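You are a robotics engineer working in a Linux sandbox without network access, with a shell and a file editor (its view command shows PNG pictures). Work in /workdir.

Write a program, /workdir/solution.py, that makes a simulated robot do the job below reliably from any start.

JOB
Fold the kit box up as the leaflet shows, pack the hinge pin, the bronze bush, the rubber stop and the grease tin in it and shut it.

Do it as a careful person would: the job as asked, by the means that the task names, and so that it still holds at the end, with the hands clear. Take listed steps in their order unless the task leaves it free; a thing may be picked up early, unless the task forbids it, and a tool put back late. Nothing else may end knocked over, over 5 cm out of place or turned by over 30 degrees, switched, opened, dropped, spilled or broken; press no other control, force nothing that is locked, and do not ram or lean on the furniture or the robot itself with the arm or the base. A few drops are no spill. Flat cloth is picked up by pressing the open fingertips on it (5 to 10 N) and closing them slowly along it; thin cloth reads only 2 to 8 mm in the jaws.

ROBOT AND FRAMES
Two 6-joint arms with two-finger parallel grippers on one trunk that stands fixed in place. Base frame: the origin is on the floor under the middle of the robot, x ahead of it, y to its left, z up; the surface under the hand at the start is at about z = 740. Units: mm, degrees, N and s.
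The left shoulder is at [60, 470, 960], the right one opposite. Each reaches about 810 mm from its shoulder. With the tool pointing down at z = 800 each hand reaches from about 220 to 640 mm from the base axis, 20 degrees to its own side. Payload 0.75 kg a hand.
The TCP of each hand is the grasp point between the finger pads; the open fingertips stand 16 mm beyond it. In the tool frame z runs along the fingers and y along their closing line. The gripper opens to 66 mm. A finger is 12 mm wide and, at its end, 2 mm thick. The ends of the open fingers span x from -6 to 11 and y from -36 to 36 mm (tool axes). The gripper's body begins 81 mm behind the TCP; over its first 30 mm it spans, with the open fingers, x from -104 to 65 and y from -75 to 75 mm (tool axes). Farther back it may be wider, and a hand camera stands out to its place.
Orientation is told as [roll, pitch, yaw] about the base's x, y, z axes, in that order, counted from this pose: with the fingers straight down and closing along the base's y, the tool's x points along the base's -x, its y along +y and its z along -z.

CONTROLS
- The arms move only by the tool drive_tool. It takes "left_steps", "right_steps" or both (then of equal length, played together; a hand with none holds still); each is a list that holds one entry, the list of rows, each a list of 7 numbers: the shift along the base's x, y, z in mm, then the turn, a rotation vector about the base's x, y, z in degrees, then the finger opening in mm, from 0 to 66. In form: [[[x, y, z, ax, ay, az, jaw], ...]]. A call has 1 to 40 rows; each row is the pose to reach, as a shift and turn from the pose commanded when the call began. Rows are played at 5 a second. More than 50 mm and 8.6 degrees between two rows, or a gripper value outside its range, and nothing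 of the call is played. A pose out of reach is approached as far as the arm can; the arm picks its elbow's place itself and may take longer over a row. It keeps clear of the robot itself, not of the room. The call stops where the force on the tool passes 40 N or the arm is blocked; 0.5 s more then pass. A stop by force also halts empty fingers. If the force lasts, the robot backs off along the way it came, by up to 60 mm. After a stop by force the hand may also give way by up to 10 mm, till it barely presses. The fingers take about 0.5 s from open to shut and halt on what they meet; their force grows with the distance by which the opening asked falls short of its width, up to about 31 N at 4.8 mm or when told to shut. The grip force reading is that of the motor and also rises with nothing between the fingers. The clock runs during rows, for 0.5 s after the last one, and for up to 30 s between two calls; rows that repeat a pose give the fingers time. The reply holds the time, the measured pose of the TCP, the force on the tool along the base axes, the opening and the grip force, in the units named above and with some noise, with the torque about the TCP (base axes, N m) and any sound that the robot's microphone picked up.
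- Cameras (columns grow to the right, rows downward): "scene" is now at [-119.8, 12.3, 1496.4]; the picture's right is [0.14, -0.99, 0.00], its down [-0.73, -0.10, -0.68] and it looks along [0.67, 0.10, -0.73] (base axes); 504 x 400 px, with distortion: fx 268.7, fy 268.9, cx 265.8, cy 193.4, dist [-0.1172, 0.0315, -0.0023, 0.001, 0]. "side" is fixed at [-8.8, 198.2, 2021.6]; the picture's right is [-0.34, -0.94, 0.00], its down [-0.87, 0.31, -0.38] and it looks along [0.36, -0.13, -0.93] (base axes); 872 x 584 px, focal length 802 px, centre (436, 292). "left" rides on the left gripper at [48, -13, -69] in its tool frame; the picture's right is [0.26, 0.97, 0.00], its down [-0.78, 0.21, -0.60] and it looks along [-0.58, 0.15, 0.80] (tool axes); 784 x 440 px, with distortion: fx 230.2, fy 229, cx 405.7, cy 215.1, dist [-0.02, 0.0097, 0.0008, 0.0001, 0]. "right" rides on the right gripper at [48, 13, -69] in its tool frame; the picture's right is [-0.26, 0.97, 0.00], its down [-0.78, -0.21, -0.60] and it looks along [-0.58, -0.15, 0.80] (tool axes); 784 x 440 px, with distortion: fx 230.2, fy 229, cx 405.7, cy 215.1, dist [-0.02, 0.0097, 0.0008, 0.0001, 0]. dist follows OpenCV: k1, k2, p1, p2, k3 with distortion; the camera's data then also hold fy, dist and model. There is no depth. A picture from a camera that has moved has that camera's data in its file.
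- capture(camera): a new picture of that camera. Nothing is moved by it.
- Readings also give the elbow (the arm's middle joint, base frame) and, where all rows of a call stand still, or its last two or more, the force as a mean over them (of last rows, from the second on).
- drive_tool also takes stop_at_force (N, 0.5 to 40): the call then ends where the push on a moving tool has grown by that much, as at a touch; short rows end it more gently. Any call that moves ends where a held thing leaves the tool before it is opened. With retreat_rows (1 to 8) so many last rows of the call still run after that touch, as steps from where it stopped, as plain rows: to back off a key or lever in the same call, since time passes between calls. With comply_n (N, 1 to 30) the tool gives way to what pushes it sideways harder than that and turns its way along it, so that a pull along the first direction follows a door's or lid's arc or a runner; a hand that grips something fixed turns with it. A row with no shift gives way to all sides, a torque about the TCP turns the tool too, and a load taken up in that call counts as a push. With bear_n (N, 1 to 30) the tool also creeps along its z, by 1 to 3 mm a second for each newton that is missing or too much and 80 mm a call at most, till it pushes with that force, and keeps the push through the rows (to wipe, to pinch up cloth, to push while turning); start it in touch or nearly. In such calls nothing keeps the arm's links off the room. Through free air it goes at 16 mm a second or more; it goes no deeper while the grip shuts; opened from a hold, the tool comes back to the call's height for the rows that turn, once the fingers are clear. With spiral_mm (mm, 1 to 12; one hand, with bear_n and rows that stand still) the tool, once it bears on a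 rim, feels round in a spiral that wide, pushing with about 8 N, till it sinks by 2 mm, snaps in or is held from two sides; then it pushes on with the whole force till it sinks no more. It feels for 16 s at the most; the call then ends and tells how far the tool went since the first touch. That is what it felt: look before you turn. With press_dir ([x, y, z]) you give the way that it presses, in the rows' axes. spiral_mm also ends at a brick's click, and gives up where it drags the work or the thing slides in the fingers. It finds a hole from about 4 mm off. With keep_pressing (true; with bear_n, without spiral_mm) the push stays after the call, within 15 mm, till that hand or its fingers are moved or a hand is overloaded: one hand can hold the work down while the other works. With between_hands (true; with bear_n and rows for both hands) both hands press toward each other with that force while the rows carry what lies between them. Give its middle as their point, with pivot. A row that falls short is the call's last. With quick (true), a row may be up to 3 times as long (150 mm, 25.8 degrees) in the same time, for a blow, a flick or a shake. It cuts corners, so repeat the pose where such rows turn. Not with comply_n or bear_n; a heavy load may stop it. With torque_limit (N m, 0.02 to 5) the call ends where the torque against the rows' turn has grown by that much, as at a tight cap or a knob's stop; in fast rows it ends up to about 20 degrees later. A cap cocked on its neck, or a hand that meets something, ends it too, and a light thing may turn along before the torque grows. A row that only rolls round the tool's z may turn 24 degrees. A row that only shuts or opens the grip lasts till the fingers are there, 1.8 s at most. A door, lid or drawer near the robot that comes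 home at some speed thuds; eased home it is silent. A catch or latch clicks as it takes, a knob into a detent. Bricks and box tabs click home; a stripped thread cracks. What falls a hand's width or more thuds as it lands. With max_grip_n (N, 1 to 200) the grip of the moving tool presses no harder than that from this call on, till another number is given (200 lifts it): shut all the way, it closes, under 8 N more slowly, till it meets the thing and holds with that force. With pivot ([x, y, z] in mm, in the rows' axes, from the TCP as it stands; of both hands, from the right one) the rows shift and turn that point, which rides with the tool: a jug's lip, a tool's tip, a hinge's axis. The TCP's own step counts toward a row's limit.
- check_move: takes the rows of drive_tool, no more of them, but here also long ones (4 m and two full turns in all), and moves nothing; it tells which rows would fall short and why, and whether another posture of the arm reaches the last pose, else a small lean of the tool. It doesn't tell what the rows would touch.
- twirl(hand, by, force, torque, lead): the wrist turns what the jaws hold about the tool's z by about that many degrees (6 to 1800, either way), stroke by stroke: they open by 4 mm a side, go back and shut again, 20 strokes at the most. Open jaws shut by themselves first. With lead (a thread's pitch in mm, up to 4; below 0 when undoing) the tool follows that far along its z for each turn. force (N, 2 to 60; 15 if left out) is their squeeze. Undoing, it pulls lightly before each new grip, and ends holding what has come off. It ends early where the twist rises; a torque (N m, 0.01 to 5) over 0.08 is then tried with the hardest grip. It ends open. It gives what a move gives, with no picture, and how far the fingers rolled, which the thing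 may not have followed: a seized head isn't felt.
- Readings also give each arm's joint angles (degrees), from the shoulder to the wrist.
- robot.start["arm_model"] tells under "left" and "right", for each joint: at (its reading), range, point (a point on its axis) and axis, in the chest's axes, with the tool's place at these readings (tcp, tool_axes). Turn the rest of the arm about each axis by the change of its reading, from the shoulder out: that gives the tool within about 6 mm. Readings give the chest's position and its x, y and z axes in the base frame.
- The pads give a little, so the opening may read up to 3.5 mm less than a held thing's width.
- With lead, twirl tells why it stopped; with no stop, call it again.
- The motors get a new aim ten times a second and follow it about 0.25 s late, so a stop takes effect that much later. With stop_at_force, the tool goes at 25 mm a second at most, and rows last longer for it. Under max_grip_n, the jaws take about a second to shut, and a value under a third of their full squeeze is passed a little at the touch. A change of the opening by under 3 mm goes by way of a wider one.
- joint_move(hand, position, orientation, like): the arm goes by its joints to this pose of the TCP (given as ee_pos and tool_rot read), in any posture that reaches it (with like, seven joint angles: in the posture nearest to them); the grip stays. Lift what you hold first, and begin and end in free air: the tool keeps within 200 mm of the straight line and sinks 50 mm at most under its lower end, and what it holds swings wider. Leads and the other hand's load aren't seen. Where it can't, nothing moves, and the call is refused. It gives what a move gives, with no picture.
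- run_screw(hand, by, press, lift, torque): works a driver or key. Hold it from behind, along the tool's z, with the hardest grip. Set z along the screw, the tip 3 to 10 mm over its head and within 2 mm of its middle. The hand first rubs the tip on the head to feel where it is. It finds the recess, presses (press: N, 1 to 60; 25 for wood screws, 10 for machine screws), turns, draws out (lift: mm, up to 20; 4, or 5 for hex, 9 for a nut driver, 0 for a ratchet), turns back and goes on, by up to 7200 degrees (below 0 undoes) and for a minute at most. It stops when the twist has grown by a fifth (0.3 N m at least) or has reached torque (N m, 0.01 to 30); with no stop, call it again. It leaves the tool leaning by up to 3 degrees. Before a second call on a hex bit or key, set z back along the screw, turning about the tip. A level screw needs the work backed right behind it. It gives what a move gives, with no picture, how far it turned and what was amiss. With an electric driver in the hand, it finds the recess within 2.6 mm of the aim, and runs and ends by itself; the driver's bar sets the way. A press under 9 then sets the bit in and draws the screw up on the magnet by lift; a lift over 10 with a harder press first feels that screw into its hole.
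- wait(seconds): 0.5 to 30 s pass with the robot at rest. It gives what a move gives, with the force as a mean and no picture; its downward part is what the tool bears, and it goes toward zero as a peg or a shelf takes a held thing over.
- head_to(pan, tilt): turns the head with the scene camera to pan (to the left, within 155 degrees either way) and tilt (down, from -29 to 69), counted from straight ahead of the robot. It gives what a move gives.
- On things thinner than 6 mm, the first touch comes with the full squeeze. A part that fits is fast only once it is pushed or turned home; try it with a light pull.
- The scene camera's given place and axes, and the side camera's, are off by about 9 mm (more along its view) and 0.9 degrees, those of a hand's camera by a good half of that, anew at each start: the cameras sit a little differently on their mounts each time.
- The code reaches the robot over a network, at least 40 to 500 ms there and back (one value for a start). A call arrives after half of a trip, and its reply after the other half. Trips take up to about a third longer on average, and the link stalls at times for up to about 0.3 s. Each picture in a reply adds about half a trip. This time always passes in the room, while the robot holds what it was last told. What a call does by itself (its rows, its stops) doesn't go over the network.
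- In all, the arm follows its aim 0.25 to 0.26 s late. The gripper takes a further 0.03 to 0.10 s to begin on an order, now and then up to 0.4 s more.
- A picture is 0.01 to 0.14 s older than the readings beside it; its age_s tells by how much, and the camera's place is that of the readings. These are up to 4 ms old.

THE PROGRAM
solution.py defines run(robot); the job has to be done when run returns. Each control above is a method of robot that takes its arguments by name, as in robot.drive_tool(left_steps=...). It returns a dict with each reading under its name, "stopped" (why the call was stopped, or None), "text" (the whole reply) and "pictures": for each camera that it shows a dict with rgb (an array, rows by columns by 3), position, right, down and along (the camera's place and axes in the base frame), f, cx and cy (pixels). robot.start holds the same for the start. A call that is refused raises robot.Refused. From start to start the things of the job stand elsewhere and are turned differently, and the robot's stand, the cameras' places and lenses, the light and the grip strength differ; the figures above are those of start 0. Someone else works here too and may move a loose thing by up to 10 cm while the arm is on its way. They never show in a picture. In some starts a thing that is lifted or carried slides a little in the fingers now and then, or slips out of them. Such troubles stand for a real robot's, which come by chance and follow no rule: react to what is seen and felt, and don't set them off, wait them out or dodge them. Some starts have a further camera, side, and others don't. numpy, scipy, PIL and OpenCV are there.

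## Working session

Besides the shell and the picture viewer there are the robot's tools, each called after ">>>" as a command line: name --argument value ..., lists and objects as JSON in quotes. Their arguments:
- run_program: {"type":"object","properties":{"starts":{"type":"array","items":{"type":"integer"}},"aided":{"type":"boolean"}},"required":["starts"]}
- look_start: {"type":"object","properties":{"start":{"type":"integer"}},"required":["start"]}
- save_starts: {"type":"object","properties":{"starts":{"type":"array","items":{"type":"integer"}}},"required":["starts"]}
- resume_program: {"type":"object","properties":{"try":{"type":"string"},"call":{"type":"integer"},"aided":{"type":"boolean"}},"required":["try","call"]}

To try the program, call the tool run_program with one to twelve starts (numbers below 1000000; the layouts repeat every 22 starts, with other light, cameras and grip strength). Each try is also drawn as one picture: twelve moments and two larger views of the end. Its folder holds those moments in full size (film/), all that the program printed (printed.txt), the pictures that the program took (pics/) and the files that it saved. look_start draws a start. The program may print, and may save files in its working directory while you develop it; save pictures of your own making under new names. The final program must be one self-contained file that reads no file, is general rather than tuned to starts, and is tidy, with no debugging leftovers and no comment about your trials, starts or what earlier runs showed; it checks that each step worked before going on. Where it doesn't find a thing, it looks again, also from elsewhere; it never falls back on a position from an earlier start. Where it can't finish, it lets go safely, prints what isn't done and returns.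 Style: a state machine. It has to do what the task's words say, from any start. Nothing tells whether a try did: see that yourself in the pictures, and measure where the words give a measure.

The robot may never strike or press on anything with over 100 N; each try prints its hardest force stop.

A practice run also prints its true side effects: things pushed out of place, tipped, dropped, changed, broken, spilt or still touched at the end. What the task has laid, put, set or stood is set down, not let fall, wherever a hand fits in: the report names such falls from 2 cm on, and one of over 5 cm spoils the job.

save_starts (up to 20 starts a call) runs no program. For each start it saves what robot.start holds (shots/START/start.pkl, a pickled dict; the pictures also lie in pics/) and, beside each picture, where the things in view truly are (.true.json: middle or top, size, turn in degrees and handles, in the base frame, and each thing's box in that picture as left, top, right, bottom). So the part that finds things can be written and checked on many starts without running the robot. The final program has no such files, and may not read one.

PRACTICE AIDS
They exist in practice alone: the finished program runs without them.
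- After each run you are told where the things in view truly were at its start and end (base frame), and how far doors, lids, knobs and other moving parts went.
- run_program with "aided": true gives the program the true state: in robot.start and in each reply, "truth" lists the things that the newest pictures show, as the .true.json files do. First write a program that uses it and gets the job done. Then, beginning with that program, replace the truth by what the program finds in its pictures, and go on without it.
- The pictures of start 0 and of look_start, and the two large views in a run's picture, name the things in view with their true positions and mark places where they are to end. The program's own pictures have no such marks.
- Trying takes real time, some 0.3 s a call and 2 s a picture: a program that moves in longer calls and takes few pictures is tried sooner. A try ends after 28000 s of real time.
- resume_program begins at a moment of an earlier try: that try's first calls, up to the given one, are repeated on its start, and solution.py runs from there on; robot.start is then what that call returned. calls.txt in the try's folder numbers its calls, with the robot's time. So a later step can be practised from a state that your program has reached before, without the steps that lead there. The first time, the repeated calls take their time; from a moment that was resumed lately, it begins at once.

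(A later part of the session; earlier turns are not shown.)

>>> run_program --starts '[22,24,25,26,28,30,33,37]' --aided true

```text
start 22: the program ran to its end; ended at 1123 s after 577 calls; force stops 0; side effects: none; picture: runs/061_start22/film.png
truly, at the start (base frame, mm): kit box middle [475.0, -29.0, 741.0], turned -8.0 degrees; hinge pin middle [400.0, -307.0, 750.0], turned 39.0 degrees; kit box inside top [476.0, -27.0, 743.0], turned -8.0 degrees; bronze bush middle [646.0, -242.0, 750.0], turned 161.0 degrees; rubber stop middle [330.0, 223.0, 750.0], turned 170.0 degrees; grease tin middle [393.0, 342.0, 750.0], turned 23.0 degrees; kit box left back ear middle [374.0, 86.0, 741.0], turned to 0.0 degrees (shut 90.0, open 0.0); kit box left lid wing middle [397.0, 183.0, 741.0], turned to 0.0 degrees (shut 90.0, open 0.0); kit box left side middle [360.0, -14.0, 741.0], turned to 0.0 degrees (shut 90.0, open 0.0); kit box back wall middle [489.0, 71.0, 741.0], turned to -0.0 degrees (shut 90.0, open 0.0); kit box left front ear middle [347.0, -115.0, 741.0], turned to -0.0 degrees (shut 90.0, open 0.0); kit box lid middle [502.0, 166.0, 741.0], turned to 0.0 degrees (shut 90.0, open 0.0); kit box lid flap middle [514.0, 257.0, 741.0], turned to 0.0 degrees (shut 90.0, open 0.0); kit box front wall middle [462.0, -130.0, 741.0], turned to -0.0 degrees (shut 90.0, open 0.0); kit box wall top middle [458.0, -157.0, 741.0], turned to -0.0 degrees (shut 90.0, open 0.0); kit box inner wall middle [454.0, -184.0, 741.0], turned to -0.0 degrees (shut 90.0, open 0.0)
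truly, at the end (base frame, mm): kit box middle [408.0, -46.0, 741.0], turned -1.0 degrees; hinge pin middle [400.0, -351.0, 750.0], turned 19.0 degrees; kit box inside top [408.0, -44.0, 743.0], turned -1.0 degrees; bronze bush middle [646.0, -242.0, 750.0], turned 161.0 degrees; rubber stop middle [489.0, 342.0, 750.0], turned -57.0 degrees; grease tin middle [393.0, 342.0, 750.0], turned 23.0 degrees; kit box lid flap middle [413.0, 202.0, 866.0], turned to 2.6 degrees (shut 90.0, open 0.0); kit box left lid wing middle [326.0, 122.0, 829.0], turned to 95.5 degrees (shut 90.0, open 0.0); kit box lid middle [411.0, 128.0, 812.0], turned to -0.6 degrees (shut 90.0, open 0.0); kit box wall top middle [407.0, -120.0, 791.0], turned to 80.9 degrees (shut 90.0, open 0.0); kit box right lid wing middle [502.0, 119.0, 829.0], turned to 79.3 degrees (shut 90.0, open 0.0); kit box front wall middle [407.0, -123.0, 766.0], turned to 89.5 degrees (shut 90.0, open 0.0); kit box inner wall middle [407.0, -116.0, 767.0], turned to 98.1 degrees (shut 90.0, open 0.0); kit box left front ear middle [345.0, -118.0, 765.0], turned to 89.6 degrees (shut 90.0, open 0.0); kit box right front ear middle [469.0, -121.0, 766.0], turned to 89.6 degrees (shut 90.0, open 0.0); kit box back wall middle [410.0, 50.0, 756.0], turned to 36.0 degrees (shut 90.0, open 0.0)
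truly, parts that move: kit box left back ear turns from 90 (shut) to 0 (open) degrees: 0 at the start, -69.9 to 166.7 on the way, 97.5 at the end; kit box left lid wing turns from 90 (shut) to 0 (open) degrees: 0 at the start, 0 to 172 on the way, 95.5 at the end; kit box left side turns from 90 (shut) to 0 (open) degrees: 0 at the start, 0 to 158.1 on the way, 91.4 at the end; kit box back wall turns from 90 (shut) to 0 (open) degrees: -0 at the start, -1.1 to 90.7 on the way, 36 at the end; kit box left front ear turns from 90 (shut) to 0 (open) degrees: -0 at the start, -69.9 to 156 on the way, 89.6 at the end; kit box lid turns from 90 (shut) to 0 (open) degrees: 0 at the start, -2 to 4.6 on the way, -0.6 at the end; kit box lid flap turns from 90 (shut) to 0 (open) degrees: 0 at the start, -14 to 53.7 on the way, 2.6 at the end; kit box front wall turns from 90 (shut) to 0 (open) degrees: -0 at the start, -0.2 to 90.5 on the way, 89.5 at the end

start 24: the program ran to its end; ended at 1141 s after 599 calls; force stops 0; side effects: none; picture: runs/061_start24/film.png
truly, at the start (base frame, mm): kit box middle [383.0, -41.0, 741.0], turned 164.0 degrees; hinge pin middle [456.0, -492.0, 750.0], turned 55.0 degrees; kit box inside top [383.0, -43.0, 743.0], turned 164.0 degrees; bronze bush middle [521.0, -273.0, 750.0], turned -136.0 degrees; rubber stop middle [490.0, 270.0, 750.0], turned 56.0 degrees; grease tin middle [381.0, 247.0, 750.0], turned 94.0 degrees; kit box right front ear middle [299.0, 89.0, 741.0], turned to -0.0 degrees (shut 90.0, open 0.0); kit box inner wall middle [426.0, 109.0, 741.0], turned to -0.0 degrees (shut 90.0, open 0.0); kit box wall top middle [418.0, 83.0, 741.0], turned to -0.0 degrees (shut 90.0, open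 0.0); kit box front wall middle [411.0, 56.0, 741.0], turned to -0.0 degrees (shut 90.0, open 0.0); kit box left lid wing middle [430.0, -263.0, 741.0], turned to 0.0 degrees (shut 90.0, open 0.0); kit box lid middle [329.0, -231.0, 741.0], turned to -0.0 degrees (shut 90.0, open 0.0); kit box right side middle [271.0, -10.0, 741.0], turned to -0.0 degrees (shut 90.0, open 0.0); kit box left back ear middle [467.0, -170.0, 741.0], turned to 0.0 degrees (shut 90.0, open 0.0); kit box back wall middle [355.0, -139.0, 741.0], turned to -0.0 degrees (shut 90.0, open 0.0); kit box lid flap middle [304.0, -319.0, 741.0], turned to 0.0 degrees (shut 90.0, open 0.0)
truly, at the end (base frame, mm): kit box middle [414.0, 47.0, 741.0], turned 177.0 degrees; hinge pin middle [456.0, -492.0, 750.0], turned 55.0 degrees; kit box inside top [414.0, 45.0, 743.0], turned 177.0 degrees; bronze bush middle [521.0, -273.0, 750.0], turned -136.0 degrees; rubber stop middle [493.0, 314.0, 750.0], turned -60.0 degrees; grease tin middle [376.0, 351.0, 750.0], turned 114.0 degrees; kit box lid flap middle [403.0, -201.0, 866.0], turned to -2.7 degrees (shut 90.0, open 0.0); kit box lid middle [406.0, -127.0, 813.0], turned to -0.3 degrees (shut 90.0, open 0.0); kit box right lid wing middle [321.0, -114.0, 830.0], turned to 95.6 degrees (shut 90.0, open 0.0); kit box left lid wing middle [497.0, -123.0, 829.0], turned to 79.7 degrees (shut 90.0, open 0.0); kit box wall top middle [418.0, 120.0, 791.0], turned to 80.3 degrees (shut 90.0, open 0.0); kit box right front ear middle [356.0, 123.0, 765.0], turned to 89.6 degrees (shut 90.0, open 0.0); kit box front wall middle [418.0, 124.0, 766.0], turned to 89.5 degrees (shut 90.0, open 0.0); kit box inner wall middle [417.0, 117.0, 768.0], turned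 to 98.7 degrees (shut 90.0, open 0.0); kit box left front ear middle [480.0, 117.0, 766.0], turned to 89.6 degrees (shut 90.0, open 0.0); kit box back wall middle [410.0, -49.0, 756.0], turned to 36.4 degrees (shut 90.0, open 0.0)
truly, parts that move: kit box right front ear turns from 90 (shut) to 0 (open) degrees: -0 at the start, -75.6 to 155.6 on the way, 89.6 at the end; kit box inner wall turns from 90 (shut) to 0 (open) degrees: -0 at the start, -0 to 108.3 on the way, 98.7 at the end; kit box wall top turns from 90 (shut) to 0 (open) degrees: -0 at the start, -0 to 99.2 on the way, 80.3 at the end; kit box front wall turns from 90 (shut) to 0 (open) degrees: -0 at the start, -0.2 to 90.5 on the way, 89.5 at the end; kit box left lid wing turns from 90 (shut) to 0 (open) degrees: 0 at the start, 0 to 134.4 on the way, 79.7 at the end; kit box lid turns from 90 (shut) to 0 (open) degrees: -0 at the start, -2 to 6.7 on the way, -0.3 at the end; kit box right side turns from 90 (shut) to 0 (open) degrees: -0 at the start, -0 to 159.9 on the way, 91.5 at the end; kit box left back ear turns from 90 (shut) to 0 (open) degrees: 0 at the start, -46.7 to 162.4 on the way, 94.5 at the end

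start 25: the program ran to its end; ended at 1144 s after 607 calls; force stops 0; side effects: none; picture: runs/061_start25/film.png
truly, at the start (base frame, mm): kit box middle [437.0, 65.0, 741.0], turned -8.0 degrees; hinge pin middle [538.0, -310.0, 750.0], turned 148.0 degrees; kit box inside top [437.0, 66.0, 743.0], turned -8.0 degrees; bronze bush middle [333.0, -300.0, 750.0], turned 104.0 degrees; rubber stop middle [312.0, 370.0, 750.0], turned -79.0 degrees; grease tin middle [283.0, 247.0, 750.0], turned -89.0 degrees; kit box lid middle [465.0, 260.0, 741.0], turned to 0.0 degrees (shut 90.0, open 0.0); kit box left lid wing middle [361.0, 278.0, 741.0], turned to 0.0 degrees (shut 90.0, open 0.0); kit box back wall middle [451.0, 165.0, 741.0], turned to -0.0 degrees (shut 90.0, open 0.0); kit box left back ear middle [337.0, 181.0, 741.0], turned to 0.0 degrees (shut 90.0, open 0.0); kit box lid flap middle [478.0, 350.0, 741.0], turned to 0.0 degrees (shut 90.0, open 0.0); kit box right lid wing middle [570.0, 248.0, 741.0], turned to 0.0 degrees (shut 90.0, open 0.0); kit box right back ear middle [566.0, 148.0, 741.0], turned to 0.0 degrees (shut 90.0, open 0.0); kit box left side middle [322.0, 81.0, 741.0], turned to 0.0 degrees (shut 90.0, open 0.0); kit box left front ear middle [308.0, -20.0, 741.0], turned to -0.0 degrees (shut 90.0, open 0.0); kit box right side middle [552.0, 48.0, 741.0], turned to 0.0 degrees (shut 90.0, open 0.0)
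truly, at the end (base frame, mm): kit box middle [412.0, -34.0, 741.0], turned 0.0 degrees; hinge pin middle [538.0, -310.0, 750.0], turned 148.0 degrees; kit box inside top [412.0, -33.0, 743.0], turned 0.0 degrees; bronze bush middle [333.0, -300.0, 750.0], turned 104.0 degrees; rubber stop middle [312.0, 370.0, 750.0], turned -79.0 degrees; grease tin middle [377.0, 429.0, 750.0], turned -48.0 degrees; kit box lid flap middle [410.0, 215.0, 864.0], turned to 0.1 degrees (shut 90.0, open 0.0); kit box lid middle [411.0, 141.0, 812.0], turned to -0.5 degrees (shut 90.0, open 0.0); kit box left lid wing middle [325.0, 132.0, 829.0], turned to 95.4 degrees (shut 90.0, open 0.0); kit box wall top middle [412.0, -108.0, 791.0], turned to 79.9 degrees (shut 90.0, open 0.0); kit box right lid wing middle [501.0, 133.0, 828.0], turned to 79.7 degrees (shut 90.0, open 0.0); kit box front wall middle [412.0, -111.0, 766.0], turned to 89.5 degrees (shut 90.0, open 0.0); kit box inner wall middle [412.0, -104.0, 768.0], turned to 99.1 degrees (shut 90.0, open 0.0); kit box left front ear middle [350.0, -108.0, 765.0], turned to 89.6 degrees (shut 90.0, open 0.0); kit box right front ear middle [474.0, -107.0, 766.0], turned to 89.6 degrees (shut 90.0, open 0.0); kit box back wall middle [411.0, 62.0, 756.0], turned to 35.8 degrees (shut 90.0, open 0.0)
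truly, parts that move: kit box lid turns from 90 (shut) to 0 (open) degrees: 0 at the start, -1.9 to 4.7 on the way, -0.5 at the end; kit box left lid wing turns from 90 (shut) to 0 (open) degrees: 0 at the start, 0 to 172 on the way, 95.4 at the end; kit box back wall turns from 90 (shut) to 0 (open) degrees: -0 at the start, -0.7 to 90.7 on the way, 35.8 at the end; kit box left back ear turns from 90 (shut) to 0 (open) degrees: 0 at the start, -71.5 to 161.9 on the way, 95 at the end; kit box lid flap turns from 90 (shut) to 0 (open) degrees: 0 at the start, -14 to 55 on the way, 0.1 at the end; kit box right lid wing turns from 90 (shut) to 0 (open) degrees: 0 at the start, 0 to 134.4 on the way, 79.7 at the end; kit box right back ear turns from 90 (shut) to 0 (open) degrees: 0 at the start, -27.9 to 164.3 on the way, 95.7 at the end; kit box left side turns from 90 (shut) to 0 (open) degrees: 0 at the start, 0 to 158.6 on the way, 91.4 at the end

start 26: the program ran to its end; ended at 1267 s after 627 calls; force stops 0; side effects: none; picture: runs/061_start26/film.png
truly, at the start (base frame, mm): kit box middle [443.0, -93.0, 741.0], turned -153.0 degrees; hinge pin middle [400.0, -342.0, 750.0], turned -64.0 degrees; kit box inside top [444.0, -94.0, 743.0], turned -153.0 degrees; bronze bush middle [333.0, -316.0, 750.0], turned -89.0 degrees; rubber stop middle [407.0, 264.0, 750.0], turned -75.0 degrees; grease tin middle [428.0, 500.0, 750.0], turned -151.0 degrees; kit box right side middle [339.0, -145.0, 741.0], turned to 0.0 degrees (shut 90.0, open 0.0); kit box right back ear middle [384.0, -235.0, 741.0], turned to 0.0 degrees (shut 90.0, open 0.0); kit box right front ear middle [293.0, -53.0, 741.0], turned to -0.0 degrees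 (shut 90.0, open 0.0); kit box inner wall middle [373.0, 47.0, 741.0], turned to 0.0 degrees (shut 90.0, open 0.0); kit box wall top middle [385.0, 23.0, 741.0], turned to -0.0 degrees (shut 90.0, open 0.0); kit box front wall middle [398.0, -2.0, 741.0], turned to -0.0 degrees (shut 90.0, open 0.0); kit box back wall middle [488.0, -183.0, 741.0], turned to -0.0 degrees (shut 90.0, open 0.0); kit box right lid wing middle [438.0, -319.0, 741.0], turned to 0.0 degrees (shut 90.0, open 0.0); kit box left front ear middle [501.0, 51.0, 741.0], turned to -0.0 degrees (shut 90.0, open 0.0); kit box lid middle [531.0, -269.0, 741.0], turned to 0.0 degrees (shut 90.0, open 0.0)
truly, at the end (base frame, mm): kit box middle [407.0, 37.0, 741.0], turned 177.0 degrees; hinge pin middle [366.0, -414.0, 750.0], turned 1.0 degrees; kit box inside top [407.0, 35.0, 743.0], turned 177.0 degrees; bronze bush middle [333.0, -316.0, 750.0], turned -89.0 degrees; rubber stop middle [406.0, 343.0, 750.0], turned -20.0 degrees; grease tin middle [428.0, 500.0, 750.0], turned -151.0 degrees; kit box lid flap middle [395.0, -215.0, 861.0], turned to -1.7 degrees (shut 90.0, open 0.0); kit box lid middle [399.0, -139.0, 810.0], turned to -0.4 degrees (shut 90.0, open 0.0); kit box right lid wing middle [314.0, -127.0, 827.0], turned to 96.2 degrees (shut 90.0, open 0.0); kit box left lid wing middle [489.0, -136.0, 827.0], turned to 79.5 degrees (shut 90.0, open 0.0); kit box wall top middle [411.0, 110.0, 791.0], turned to 79.7 degrees (shut 90.0, open 0.0); kit box front wall middle [411.0, 114.0, 766.0], turned to 89.5 degrees (shut 90.0, open 0.0); kit box inner wall middle [410.0, 107.0, 768.0], turned to 99.3 degrees (shut 90.0, open 0.0); kit box left front ear middle [473.0, 107.0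, 766.0], turned to 89.6 degrees (shut 90.0, open 0.0); kit box back wall middle [402.0, -60.0, 756.0], turned to 34.6 degrees (shut 90.0, open 0.0); kit box right side middle [316.0, 41.0, 766.0], turned to 91.3 degrees (shut 90.0, open 0.0)
truly, parts that move: kit box right side turns from 90 (shut) to 0 (open) degrees: 0 at the start, 0 to 157.5 on the way, 91.3 at the end; kit box right back ear turns from 90 (shut) to 0 (open) degrees: 0 at the start, -67.8 to 163.5 on the way, 96 at the end; kit box right front ear turns from 90 (shut) to 0 (open) degrees: -0 at the start, -67.8 to 156.1 on the way, 89.6 at the end; kit box inner wall turns from 90 (shut) to 0 (open) degrees: 0 at the start, 0 to 109 on the way, 99.3 at the end; kit box wall top turns from 90 (shut) to 0 (open) degrees: -0 at the start, -0 to 97.4 on the way, 79.7 at the end; kit box front wall turns from 90 (shut) to 0 (open) degrees: -0 at the start, -0.2 to 90.5 on the way, 89.5 at the end; kit box back wall turns from 90 (shut) to 0 (open) degrees: -0 at the start, -1.2 to 90.7 on the way, 34.6 at the end; kit box right lid wing turns from 90 (shut) to 0 (open) degrees: 0 at the start, 0 to 172 on the way, 96.2 at the end

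start 28: the program ran to its end; ended at 2656 s after 1102 calls; force stops 3, the hardest at 53 N; side effects: none; picture: runs/061_start28/film.png
truly, at the start (base frame, mm): kit box middle [396.0, 7.0, 741.0], turned 164.0 degrees; hinge pin middle [366.0, -354.0, 750.0], turned -101.0 degrees; kit box inside top [395.0, 5.0, 743.0], turned 164.0 degrees; bronze bush middle [542.0, -302.0, 750.0], turned 166.0 degrees; rubber stop middle [563.0, 366.0, 750.0], turned -109.0 degrees; grease tin middle [372.0, 304.0, 750.0], turned 146.0 degrees; kit box wall top middle [431.0, 131.0, 741.0], turned to -0.0 degrees (shut 90.0, open 0.0); kit box inner wall middle [438.0, 158.0, 741.0], turned to 0.0 degrees (shut 90.0, open 0.0); kit box front wall middle [423.0, 105.0, 741.0], turned to -0.0 degrees (shut 90.0, open 0.0); kit box right front ear middle [312.0, 137.0, 741.0], turned to -0.0 degrees (shut 90.0, open 0.0); kit box back wall middle [368.0, -90.0, 741.0], turned to -0.0 degrees (shut 90.0, open 0.0); kit box lid middle [342.0, -183.0, 741.0], turned to 0.0 degrees (shut 90.0, open 0.0); kit box right back ear middle [257.0, -58.0, 741.0], turned to 0.0 degrees (shut 90.0, open 0.0); kit box right lid wing middle [239.0, -157.0, 741.0], turned to 0.0 degrees (shut 90.0, open 0.0); kit box right side middle [284.0, 39.0, 741.0], turned to -0.0 degrees (shut 90.0, open 0.0); kit box left front ear middle [535.0, 74.0, 741.0], turned to -0.0 degrees (shut 90.0, open 0.0)
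truly, at the end (base frame, mm): kit box middle [407.0, 36.0, 741.0], turned -178.0 degrees; hinge pin middle [403.0, 0.0, 753.0], turned -7.0 degrees; kit box inside top [407.0, 35.0, 743.0], turned -178.0 degrees; bronze bush middle [464.0, 8.0, 753.0], turned -62.0 degrees; rubber stop middle [377.0, 68.0, 753.0], turned 81.0 degrees; grease tin middle [445.0, 59.0, 753.0], turned -41.0 degrees; kit box lid flap middle [410.0, -44.0, 936.0], turned to -35.2 degrees (shut 90.0, open 0.0); kit box wall top middle [404.0, 110.0, 791.0], turned to 80.4 degrees (shut 90.0, open 0.0); kit box lid middle [410.0, -54.0, 848.0], turned to 54.3 degrees (shut 90.0, open 0.0); kit box front wall middle [404.0, 113.0, 766.0], turned to 89.5 degrees (shut 90.0, open 0.0); kit box inner wall middle [404.0, 106.0, 768.0], turned to 98.7 degrees (shut 90.0, open 0.0); kit box right lid wing middle [324.0, -39.0, 847.0], turned to 94.7 degrees (shut 90.0, open 0.0); kit box right front ear middle [342.0, 107.0, 765.0], turned to 89.6 degrees (shut 90.0, open 0.0); kit box left front ear middle [466.0, 112.0, 766.0], turned to 89.6 degrees (shut 90.0, open 0.0); kit box left lid wing middle [497.0, -32.0, 847.0], turned to 87.7 degrees (shut 90.0, open 0.0); kit box back wall middle [410.0, -56.0, 760.0], turned to 49.9 degrees (shut 90.0, open 0.0)
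truly, parts that move: kit box wall top turns from 90 (shut) to 0 (open) degrees: -0 at the start, -0 to 97.1 on the way, 80.4 at the end; kit box inner wall turns from 90 (shut) to 0 (open) degrees: 0 at the start, 0 to 110.7 on the way, 98.7 at the end; kit box front wall turns from 90 (shut) to 0 (open) degrees: -0 at the start, -0.2 to 90.5 on the way, 89.5 at the end; kit box right front ear turns from 90 (shut) to 0 (open) degrees: -0 at the start, -75.4 to 154.5 on the way, 89.6 at the end; kit box back wall turns from 90 (shut) to 0 (open) degrees: -0 at the start, -0.4 to 90.8 on the way, 49.9 at the end; kit box lid turns from 90 (shut) to 0 (open) degrees: 0 at the start, -3 to 92 on the way, 54.3 at the end; kit box right back ear turns from 90 (shut) to 0 (open) degrees: 0 at the start, -75.4 to 166.3 on the way, 89.5 at the end; kit box right lid wing turns from 90 (shut) to 0 (open) degrees: 0 at the start, 0 to 172 on the way, 94.7 at the end
bronze bush packed: stopped in row 9 (right hand): the held thing left the tool; the commanded pose is now the measured one
bronze bush packed: stopped in row 6 (right hand): the held thing left the tool; the commanded pose is now the measured one
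bronze bush packed: stopped in row 1 (right hand): the force on the tool passed its limit at 53 N (the readings are from after the stop); the commanded pose is now the measured one
bronze bush packed: stopped in row 1 (right hand): the held thing left the tool; the commanded pose is now the measured one
bronze bush packed: the bronze bush is not where it was
bronze bush packed: the fingers missed the bronze bush
grease tin packed: stopped in row 14 (left hand): the held thing left the tool; the commanded pose is now the measured one
grease tin packed: stopped in row 1 (left hand): the force on the tool passed its limit at 53 N (the readings are from after the stop); the commanded pose is now the measured one
grease tin packed: stopped in row 2 (left hand): the force on the tool passed its limit at 45 N (the readings are from after the stop); the commanded pose is now the measured one

start 30: the program ran to its end; ended at 1430 s after 751 calls; force stops 0; side effects: none; picture: runs/061_start30/film.png
truly, at the start (base frame, mm): kit box middle [477.0, -65.0, 741.0], turned 1.0 degrees; hinge pin middle [432.0, -327.0, 750.0], turned 20.0 degrees; kit box inside top [477.0, -64.0, 743.0], turned 1.0 degrees; bronze bush middle [468.0, -264.0, 750.0], turned -177.0 degrees; rubber stop middle [372.0, 325.0, 750.0], turned 106.0 degrees; grease tin middle [561.0, 347.0, 750.0], turned -137.0 degrees; kit box left front ear middle [362.0, -169.0, 741.0], turned to -0.0 degrees (shut 90.0, open 0.0); kit box wall top middle [478.0, -195.0, 741.0], turned to -0.0 degrees (shut 90.0, open 0.0); kit box inner wall middle [479.0, -222.0, 741.0], turned to 0.0 degrees (shut 90.0, open 0.0); kit box front wall middle [478.0, -167.0, 741.0], turned to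 -0.0 degrees (shut 90.0, open 0.0); kit box left side middle [361.0, -67.0, 741.0], turned to 0.0 degrees (shut 90.0, open 0.0); kit box left lid wing middle [369.0, 134.0, 741.0], turned to 0.0 degrees (shut 90.0, open 0.0); kit box left back ear middle [360.0, 34.0, 741.0], turned to 0.0 degrees (shut 90.0, open 0.0); kit box lid middle [475.0, 132.0, 741.0], turned to 0.0 degrees (shut 90.0, open 0.0); kit box right front ear middle [594.0, -167.0, 741.0], turned to -0.0 degrees (shut 90.0, open 0.0); kit box lid flap middle [474.0, 223.0, 741.0], turned to 0.0 degrees (shut 90.0, open 0.0)
truly, at the end (base frame, mm): kit box middle [412.0, -45.0, 741.0], turned -2.0 degrees; hinge pin middle [387.0, -65.0, 753.0], turned -2.0 degrees; kit box inside top [412.0, -43.0, 743.0], turned -2.0 degrees; bronze bush middle [461.0, -79.0, 753.0], turned -26.0 degrees; rubber stop middle [379.0, -15.0, 753.0], turned -42.0 degrees; grease tin middle [453.0, -21.0, 753.0], turned -160.0 degrees; kit box wall top middle [409.0, -118.0, 791.0], turned to 80.2 degrees (shut 90.0, open 0.0); kit box front wall middle [409.0, -122.0, 766.0], turned to 89.5 degrees (shut 90.0, open 0.0); kit box inner wall middle [409.0, -115.0, 768.0], turned to 98.9 degrees (shut 90.0, open 0.0); kit box left front ear middle [348.0, -116.0, 765.0], turned to 89.6 degrees (shut 90.0, open 0.0); kit box lid flap middle [410.0, -110.0, 766.0], turned to 85.8 degrees (shut 90.0, open 0.0); kit box right front ear middle [472.0, -120.0, 766.0], turned to 89.6 degrees (shut 90.0, open 0.0); kit box lid middle [412.0, -38.0, 788.0], turned to 94.0 degrees (shut 90.0, open 0.0); kit box left lid wing middle [326.0, -38.0, 770.0], turned to 94.7 degrees (shut 90.0, open 0.0); kit box left side middle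 [321.0, -42.0, 766.0], turned to 91.4 degrees (shut 90.0, open 0.0); kit box back wall middle [414.0, 33.0, 766.0], turned to 87.6 degrees (shut 90.0, open 0.0)
truly, parts that move: kit box left front ear turns from 90 (shut) to 0 (open) degrees: -0 at the start, -75.3 to 156.6 on the way, 89.6 at the end; kit box wall top turns from 90 (shut) to 0 (open) degrees: -0 at the start, -0 to 97.3 on the way, 80.2 at the end; kit box inner wall turns from 90 (shut) to 0 (open) degrees: 0 at the start, 0 to 109.8 on the way, 98.9 at the end; kit box front wall turns from 90 (shut) to 0 (open) degrees: -0 at the start, -0.2 to 90.5 on the way, 89.5 at the end; kit box left side turns from 90 (shut) to 0 (open) degrees: 0 at the start, 0 to 159.8 on the way, 91.4 at the end; kit box left lid wing turns from 90 (shut) to 0 (open) degrees: 0 at the start, 0 to 172 on the way, 94.7 at the end; kit box left back ear turns from 90 (shut) to 0 (open) degrees: 0 at the start, -75.3 to 166.3 on the way, 91.1 at the end; kit box lid turns from 90 (shut) to 0 (open) degrees: 0 at the start, -2 to 94 on the way, 94 at the end
bronze bush packed: stopped in row 9 (right hand): the held thing left the tool; the commanded pose is now the measured one

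start 33: the program ran to its end; ended at 1080 s after 592 calls; force stops 0; side effects: none; picture: runs/061_start33/film.png
truly, at the start (base frame, mm): kit box middle [471.0, -76.0, 741.0], turned 11.0 degrees; hinge pin middle [377.0, -385.0, 750.0], turned 117.0 degrees; kit box inside top [471.0, -74.0, 743.0], turned 11.0 degrees; bronze bush middle [337.0, -296.0, 750.0], turned -167.0 degrees; rubber stop middle [612.0, 424.0, 750.0], turned 125.0 degrees; grease tin middle [353.0, 341.0, 750.0], turned 152.0 degrees; kit box left side middle [357.0, -99.0, 741.0], turned to 0.0 degrees (shut 90.0, open 0.0); kit box left front ear middle [378.0, -199.0, 741.0], turned to -0.0 degrees (shut 90.0, open 0.0); kit box left lid wing middle [328.0, 100.0, 741.0], turned to 0.0 degrees (shut 90.0, open 0.0); kit box lid middle [432.0, 118.0, 741.0], turned to 0.0 degrees (shut 90.0, open 0.0); kit box lid flap middle [414.0, 207.0, 741.0], turned to 0.0 degrees (shut 90.0, open 0.0); kit box left back ear middle [338.0, 0.0, 741.0], turned to 0.0 degrees (shut 90.0, open 0.0); kit box front wall middle [491.0, -175.0, 741.0], turned to -0.0 degrees (shut 90.0, open 0.0); kit box wall top middle [497.0, -202.0, 741.0], turned to -0.0 degrees (shut 90.0, open 0.0); kit box back wall middle [451.0, 24.0, 741.0], turned to -0.0 degrees (shut 90.0, open 0.0); kit box inner wall middle [502.0, -229.0, 741.0], turned to 0.0 degrees (shut 90.0, open 0.0)
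truly, at the end (base frame, mm): kit box middle [422.0, -38.0, 741.0], turned 1.0 degrees; hinge pin middle [377.0, -385.0, 750.0], turned 117.0 degrees; kit box inside top [422.0, -36.0, 743.0], turned 1.0 degrees; bronze bush middle [337.0, -296.0, 750.0], turned -167.0 degrees; rubber stop middle [612.0, 424.0, 750.0], turned 125.0 degrees; grease tin middle [353.0, 341.0, 750.0], turned 152.0 degrees; kit box lid flap middle [418.0, 214.0, 862.0], turned to 1.4 degrees (shut 90.0, open 0.0); kit box left lid wing middle [334.0, 129.0, 827.0], turned to 95.1 degrees (shut 90.0, open 0.0); kit box lid middle [419.0, 138.0, 810.0], turned to -0.4 degrees (shut 90.0, open 0.0); kit box right lid wing middle [510.0, 132.0, 827.0], turned to 79.8 degrees (shut 90.0, open 0.0); kit box wall top middle [423.0, -111.0, 791.0], turned to 79.6 degrees (shut 90.0, open 0.0); kit box front wall middle [423.0, -115.0, 766.0], turned to 89.5 degrees (shut 90.0, open 0.0); kit box left front ear middle [361.0, -112.0, 766.0], turned to 89.6 degrees (shut 90.0, open 0.0); kit box inner wall middle [423.0, -107.0, 768.0], turned to 99.5 degrees (shut 90.0, open 0.0); kit box right front ear middle [485.0, -110.0, 766.0], turned to 89.6 degrees (shut 90.0, open 0.0); kit box back wall middle [421.0, 59.0, 756.0], turned to 34.7 degrees (shut 90.0, open 0.0)
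truly, parts that move: kit box left side turns from 90 (shut) to 0 (open) degrees: 0 at the start, 0 to 159.9 on the way, 90.1 at the end; kit box left front ear turns from 90 (shut) to 0 (open) degrees: -0 at the start, -75.6 to 154.7 on the way, 89.6 at the end; kit box left lid wing turns from 90 (shut) to 0 (open) degrees: 0 at the start, 0 to 172 on the way, 95.1 at the end; kit box lid turns from 90 (shut) to 0 (open) degrees: 0 at the start, -2 to 4.3 on the way, -0.4 at the end; kit box lid flap turns from 90 (shut) to 0 (open) degrees: 0 at the start, -13.9 to 54 on the way, 1.4 at the end; kit box left back ear turns from 90 (shut) to 0 (open) degrees: 0 at the start, -75.6 to 166.9 on the way, 97.7 at the end; kit box front wall turns from 90 (shut) to 0 (open) degrees: -0 at the start, -0.2 to 90.5 on the way, 89.5 at the end; kit box wall top turns from 90 (shut) to 0 (open) degrees: -0 at the start, -0 to 97.6 on the way, 79.6 at the end

start 37: the program ran to its end; ended at 1500 s after 737 calls; force stops 0; side effects: none; picture: runs/061_start37/film.png
truly, at the start (base frame, mm): kit box middle [444.0, -2.0, 741.0], turned 7.0 degrees; hinge pin middle [511.0, -447.0, 750.0], turned 6.0 degrees; kit box inside top [443.0, 0.0, 743.0], turned 7.0 degrees; bronze bush middle [581.0, -298.0, 750.0], turned -167.0 degrees; rubber stop middle [392.0, 365.0, 750.0], turned -19.0 degrees; grease tin middle [634.0, 233.0, 750.0], turned -178.0 degrees; kit box left front ear middle [341.0, -117.0, 741.0], turned to -0.0 degrees (shut 90.0, open 0.0); kit box left back ear middle [316.0, 85.0, 741.0], turned to 0.0 degrees (shut 90.0, open 0.0); kit box left side middle [328.0, -15.0, 741.0], turned to 0.0 degrees (shut 90.0, open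 0.0); kit box front wall middle [456.0, -102.0, 741.0], turned to -0.0 degrees (shut 90.0, open 0.0); kit box wall top middle [459.0, -130.0, 741.0], turned to -0.0 degrees (shut 90.0, open 0.0); kit box back wall middle [432.0, 99.0, 741.0], turned to -0.0 degrees (shut 90.0, open 0.0); kit box left lid wing middle [315.0, 185.0, 741.0], turned to 0.0 degrees (shut 90.0, open 0.0); kit box inner wall middle [462.0, -157.0, 741.0], turned to -0.0 degrees (shut 90.0, open 0.0); kit box lid middle [420.0, 194.0, 741.0], turned to 0.0 degrees (shut 90.0, open 0.0); kit box lid flap middle [409.0, 285.0, 741.0], turned to 0.0 degrees (shut 90.0, open 0.0)
truly, at the end (base frame, mm): kit box middle [400.0, -48.0, 741.0], turned 4.0 degrees; hinge pin middle [377.0, -70.0, 753.0], turned 4.0 degrees; kit box inside top [400.0, -46.0, 743.0], turned 4.0 degrees; bronze bush middle [453.0, -77.0, 753.0], turned 131.0 degrees; rubber stop middle [362.0, -20.0, 753.0], turned 143.0 degrees; grease tin middle [438.0, -18.0, 753.0], turned 125.0 degrees; kit box wall top middle [405.0, -121.0, 791.0], turned to 80.3 degrees (shut 90.0, open 0.0); kit box front wall middle [405.0, -124.0, 766.0], turned to 89.5 degrees (shut 90.0, open 0.0); kit box left front ear middle [344.0, -125.0, 765.0], turned to 89.6 degrees (shut 90.0, open 0.0); kit box inner wall middle [405.0, -117.0, 768.0], turned to 98.8 degrees (shut 90.0, open 0.0); kit box lid flap middle [405.0, -113.0, 765.0], turned to 85.3 degrees (shut 90.0, open 0.0); kit box right front ear middle [467.0, -117.0, 766.0], turned to 89.6 degrees (shut 90.0, open 0.0); kit box lid middle [400.0, -41.0, 788.0], turned to 94.4 degrees (shut 90.0, open 0.0); kit box left lid wing middle [315.0, -49.0, 769.0], turned to 96.1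 degrees (shut 90.0, open 0.0); kit box left side middle [309.0, -54.0, 766.0], turned to 91.4 degrees (shut 90.0, open 0.0); kit box back wall middle [395.0, 30.0, 766.0], turned to 87.6 degrees (shut 90.0, open 0.0)
truly, parts that move: kit box left front ear turns from 90 (shut) to 0 (open) degrees: -0 at the start, -75.6 to 155 on the way, 89.6 at the end; kit box left back ear turns from 90 (shut) to 0 (open) degrees: 0 at the start, -75.5 to 165.4 on the way, 89.5 at the end; kit box left side turns from 90 (shut) to 0 (open) degrees: 0 at the start, 0 to 159.9 on the way, 91.4 at the end; kit box front wall turns from 90 (shut) to 0 (open) degrees: -0 at the start, -0.2 to 90.5 on the way, 89.5 at the end; kit box wall top turns from 90 (shut) to 0 (open) degrees: -0 at the start, -0 to 97.9 on the way, 80.3 at the end; kit box back wall turns from 90 (shut) to 0 (open) degrees: -0 at the start, -1 to 90.8 on the way, 87.6 at the end; kit box left lid wing turns from 90 (shut) to 0 (open) degrees: 0 at the start, 0 to 172 on the way, 96.1 at the end; kit box inner wall turns from 90 (shut) to 0 (open) degrees: -0 at the start, -0 to 109.4 on the way, 98.8 at the end
```

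```bash
cd /workdir && for s in 22 24 33; do echo "--- $s"; sed -n '/^top/,$p' runs/061_start$s/notes.txt | cut -c1-170 | sed 's/plinth [0-9]* table [0-9]*//'; done; for s in 25 26 30 37; do echo "--- $s"; sed -n '/fawitu0/,/flin0/p' runs/061_start$s/notes.txt | cut -c1-170| sed 's/plinth [0-9]* table [0-9]*//'; done
```

```text
--- 22
top [-19. 211.   2.] j2 m[2. 1. 6.] #462 box 416,-47,-5 back=91 flap=-14
== bawaup0@452 423,-46,-5 back=43 flap=3
open room 25 q [ 31.  13. 130.  82.  38. -41.]  [ 0.1 -0.9  1.6] est 0 42 1 #479 box 416,-47,-5 back=43
shut j2 [-0.2  0.6  1.8] #480 box 415,-47,-5 
wing j2 [1.4 1.6 0.1] #482 box 415,-48,-5 flap=-5 nw=135
SEE 56 [-1.5  1.6 -0.1] [(263, 1), (244, 1)] flap:9/-3
== newitu0@472 422,-46,-5 lid=-3 flap=9 nw=77
SEE 57 [-0.6  1.1 -0. ] [(171, 1)] flap:6/-3
open room 28 q [ 29.  16. 128.  93.  42. -81.]  [-0.8 -0.1  0.9] est 74 43 -2 #500 box 415,-48,-5 nw=76
shut j49 [-2.3  0.6 -0.1] #501 box 415,-48,-5 flap=3 nw=79
wing j9 [-1.9  0.3 -1.2] #503 box 414,-48,-4 lid=0 nw=172
== newiin0@492 422,-47,-4 back=40 flap=2 nw=94
open room 17 q [ 17.  53.  60.  54.  71. -10.]  [ 0.7  0.1 -0.8] est 0 40 -0 #521 box 414,-48,-4 back=40
shut j2 [ 0.3  0.6 -0.6] #522 box 414,-48,-4 
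wing j2 [-0.9  1.  -1.4] #524 box 413,-48,-4 fw=134 lid=3
== fawitu0@513 421,-47,-4 lid=1 fw=79
open room 20 q [18. 50. 66. 59. 73. 13.]  [-0.8  0.2 -1.6] est 79 40 0 #541 box 413,-48,-4 fw=78
shut j46 [-0.5 -1.1  0.1] #542 box 413,-49,-4 
wing j39 [-4.5  1.6 -6.3] #544 box 411,-47,-3 back=34 fw=118
== fawiin0@534 418,-46,-3 back=37
open room 23 q [17. 47. 73. 62. 71.  8.]  [-0.8  0.7  0.1] est 80 38 0 #562 box 411,-47,-3 back=38 fw=79
shut j46 [-0.3  0.9  0.6] #563 box 411,-47,-3 fw=81
wing j39 [-4.6  2.1 -5.1] #565 box 409,-46,-1 back=32 fw=118
== fawiin1@554 416,-45,-1 
STOP at fawiin2
END  t=1123 real=1515 #577 box 408,-46,-1 back=36 ffe=90 fw=79 flap=3 front=90 inner=98 nfe=90 nw=96 rim=81
--- 24
top [-18. 213.   0.] j2 m[0. 1. 4.] #480 box 423,50,-178 back=91 flap=-14
== bawaup0@470 423,38,1 back=43 flap=3
open room 21 q [ 34.  11. 135.  91.  34. -44.]  [-0.3  0.1  1.7] est 0 43 0 #498 box 422,50,-179 back=43
shut j2 [-0.7 -0.6  0.7] #499 box 422,50,-179 
wing j2 [-0.1 -1.5 -2. ] #501 box 421,49,-179 flap=-4 nw=135
== newitu0@490 422,37,1 nw=79
open room 23 q [ 32.  13. 133. 101.  36. -78.]  [-0.8 -0.3 -1.6] est 81 43 -1 #520 box 421,49,-179 nw=80
shut j47 [-2.3 -1.3 -3.2] #521 box 421,49,-179 back=45 nw=82
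wing j9 [-2.4  0.9 -2.4] #523 box 420,48,-179 back=42 nw=172
== newiin0@511 420,37,0 back=41 flap=-3 nw=94
open room 16 q [ 16.  45.  74.  57.  65. -13.]  [-0.8  0.1 -1.4] est 0 41 -0 #541 box 420,48,-179 
shut j2 [-1.8 -0.2 -0.3] #542 box 420,49,-179 
wing j2 [ 0.2 -0.8 -0.4] #544 box 419,49,-180 back=39 fw=134
== fawitu0@533 419,38,-0 fw=78
open room 27 q [17. 43. 80. 62. 67.  8.]  [-0.7  0.4 -1.2] est 80 41 -1 #561 box 418,49,-180 back=42 fw=77
shut j47 [-0.8  0.3 -1. ] #562 box 418,49,-180 fw=79
wing j39 [-6.6 -1.6 -6.2] #564 box 417,48,179 back=34 fw=116
== fawiin0@554 417,36,-2 back=37
open room 29 q [16. 41. 84. 65. 66.  1.]  [ 0.5 -0.3  0.5] est 83 38 -0 #584 box 416,48,179 back=38 fw=80
shut j47 [ 1.2 -2.  -1.8] #585 box 416,48,179 back=40 fw=82
wing j39 [-3.5 -1.5 -4.2] #587 box 414,47,177 fw=116 lid=7
== fawiin1@574 415,35,-3 flap=2 fw=82
STOP at fawiin2
END  t=1141 real=1466 #599 box 414,47,177 back=36 ffe=90 fw=80 flap=-3 front=90 inner=99 nfe=90 nw=96 rim=80
--- 33
top [-18. 210.   2.] j2 m[2. 1. 7.] #471 box 429,-38,-3 TILT 1 back=91 flap=-14
== bawaup0@456 429,-37,-3 back=44 flap=3
open room 24 q [ 31.  12. 132.  84.  37. -42.]  [ 0.4 -0.6  1.8] est 0 42 1 #493 box 429,-38,-3 back=43
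shut j2 [-0.8  0.3  0.8] #494 box 429,-38,-3 
wing j2 [ 1.2  2.1 -1.1] #496 box 428,-38,-3 flap=-4 nw=134
SEE 52 [-0.6  0.8  0. ] [(273, 1), (216, 1)] flap:3/-4
== newitu0@481 427,-37,-3 lid=-3 nw=79
open room 26 q [ 29.  15. 130.  95.  40. -78.]  [ 0.9 -0.1  0.6] est 78 42 -1 #515 box 428,-39,-3 nw=78
shut j47 [ 1.1 -0.4  0.6] #516 box 428,-39,-3 flap=2 nw=80
wing j8 [-0.4  0.1 -0.3] #518 box 427,-39,-3 back=41 nw=172
== newiin0@506 427,-38,-3 back=39 flap=-0 nw=94
open room 18 q [ 16.  50.  65.  56.  69. -12.]  [-0.5  0.3 -0.7] est 0 39 0 #535 box 427,-38,-2 
shut j2 [-0.   0.6  0.3] #536 box 427,-38,-2 
wing j2 [-0.6 -2.7  1.1] #538 box 426,-38,-2 back=38 fw=135
== fawitu0@528 426,-37,-2 lid=1 fw=79
open room 24 q [17. 46. 73. 60. 71. 11.]  [-1.  -1.  -0.2] est 79 40 0 #556 box 426,-38,-2 back=41 fw=79
shut j47 [-0.2 -1.2  0.3] #557 box 426,-39,-2 
wing j36 [-3.  -0.5 -3.4] #559 box 424,-38,-1 back=34 fw=126
== fawiin0@548 423,-37,-1 back=36
open room 24 q [16. 46. 77. 64. 70.  5.]  [-1.3 -0.5 -0.4] est 79 36 1 #577 box 424,-38,-1 back=37 fw=80
shut j46 [-1.1  0.4 -0.6] #578 box 424,-38,-1 fw=82
wing j38 [-5.3 -0.1 -4. ] #580 box 422,-38,1 back=29 fw=121
== fawiin1@569 421,-37,1 flap=3
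STOP at fawiin2
END  t=1080 real=1452 #592 box 422,-38,1 back=35 ffe=90 fw=80 front=90 inner=100 nfe=90 nw=95 rim=80
--- 25
== fawitu0@540 418,-42,-4 flap=-0 fw=80
open room 22 q [18. 48. 69. 59. 73. 10.]  [0.1 1.4 0.8] est 81 41 -1 #572 box 416,-37,-4 back=41 fw=79
shut j46 [0.4 1.5 1.3] #573 box 416,-37,-4 fw=81
wing j39 [-3.1  3.  -3.6] #575 box 414,-36,-2 back=34 fw=116
== fawiin0@561 416,-41,-2 back=37
open room 24 q [17. 46. 76. 62. 70.  6.]  [-1.6  0.4  1. ] est 80 38 0 #592 box 414,-35,-2 back=37 fw=80
shut j46 [-1.7  0.9  0.6] #593 box 414,-35,-2 
wing j39 [-3.3  2.2 -5. ] #595 box 412,-34,0 back=31 fw=119
== fawiin1@585 413,-40,0 
STOP at fawiin2
END  t=1144 real=1489 #607 box 412,-34,0 back=36 ffe=90 fw=80 front=90 inner=99 nfe=90 nw=95 rim=80
--- 26
== fawitu0@564 418,32,-0 back=40 fw=77
open room 27 q [16. 43. 81. 63. 68.  7.]  [0.1 0.3 0.4] est 78 39 -0 #592 box 411,37,-180 back=40 fw=77
shut j46 [ 0.6 -0.1  0.2] #593 box 411,38,-180 fw=79
wing j39 [-4.3 -1.1 -4.6] #595 box 409,37,179 back=33 fw=118
== fawiin0@584 415,32,-2 back=36 flap=2 fw=81
open room 28 q [15. 42. 86. 67. 67.  0.]  [-0.5 -0.7 -0.6] est 80 36 1 #612 box 409,37,179 back=37 fw=80
shut j46 [-0.4 -1.4 -1.2] #613 box 409,37,179 fw=81
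wing j37 [-3.2 -0.8 -4.3] #615 box 407,37,177 back=30 fw=122
== fawiin1@605 413,32,-3 
STOP at fawiin2
END  t=1267 real=1593 #627 box 407,37,177 back=35 ffe=90 fw=80 flap=-2 front=90 inner=99 ns=91 nw=96 rim=80
--- 30
== fawitu0@524 418,-39,-3 fw=79
open room 23 q [17. 47. 72. 61. 72. 10.]  [ 0.1 -0.5  0.7] est 78 38 1 #551 box 417,-39,-4 fw=78
shut j47 [ 0.4 -0.4  1. ] #552 box 417,-39,-4 
wing j39 [-4.4  0.4 -3.7] #554 box 416,-38,-2 back=32 fw=118
== fawiin0@544 416,-38,-2 
open room 24 q [16. 46. 77. 64. 71.  4.]  [-0.2 -0.3  0.7] est 80 36 1 #572 box 415,-38,-2 back=36 fw=79
shut j47 [ 0.3 -0.5  1.1] #573 box 415,-38,-2 fw=81
wing j8 [ 1.4 -0.  -0.2] #575 box 415,-38,-2 fw=172
== fawiin1@564 416,-38,-2 back=35 fw=92
gripped 22 [171. 131.  -2.] j2 m[-2.  1. -0.] #593 box 415,-38,-2 flap=18
flap [126. 137.  -2.] j2 m[-2. -1.  1.] #594 box 415,-38,-2 back=38 flap=106
== flin0@585 415,-38,-1 back=40 lid=4 flap=52
--- 37
== fawitu0@513 409,-45,1 fw=79
open room 29 q [18. 41. 84. 65. 65.  5.]  [-0.7  0.9  0.1] est 80 39 0 #543 box 404,-44,1 back=40 fw=80
shut j46 [-1.2  1.4 -0.4] #544 box 404,-44,1 fw=82
wing j38 [-3.5 -0.1 -3.6] #546 box 402,-43,3 back=32 fw=121
== fawiin0@536 407,-44,3 back=35 flap=4
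open room 30 q [17. 40. 90. 70. 64. -1.]  [ 0.7  0.5 -1.3] est 79 35 1 #564 box 402,-43,3 back=36 fw=80
shut j47 [ 0.9  1.2 -1.6] #565 box 402,-44,3 fw=82
wing j8 [ 0.9  1.3 -2.3] #567 box 402,-44,3 fw=172 lid=1
== fawiin1@556 406,-45,3 fw=96
gripped 22 [169. 130.   3.] j2 m[3. 0. 5.] #590 box 402,-44,3 flap=19
flap [126. 136.   1.] j2 m[ 1. -0.  1.] #591 box 402,-45,3 back=38 flap=106
== flin0@577 406,-46,3 back=41 lid=3 flap=52
```

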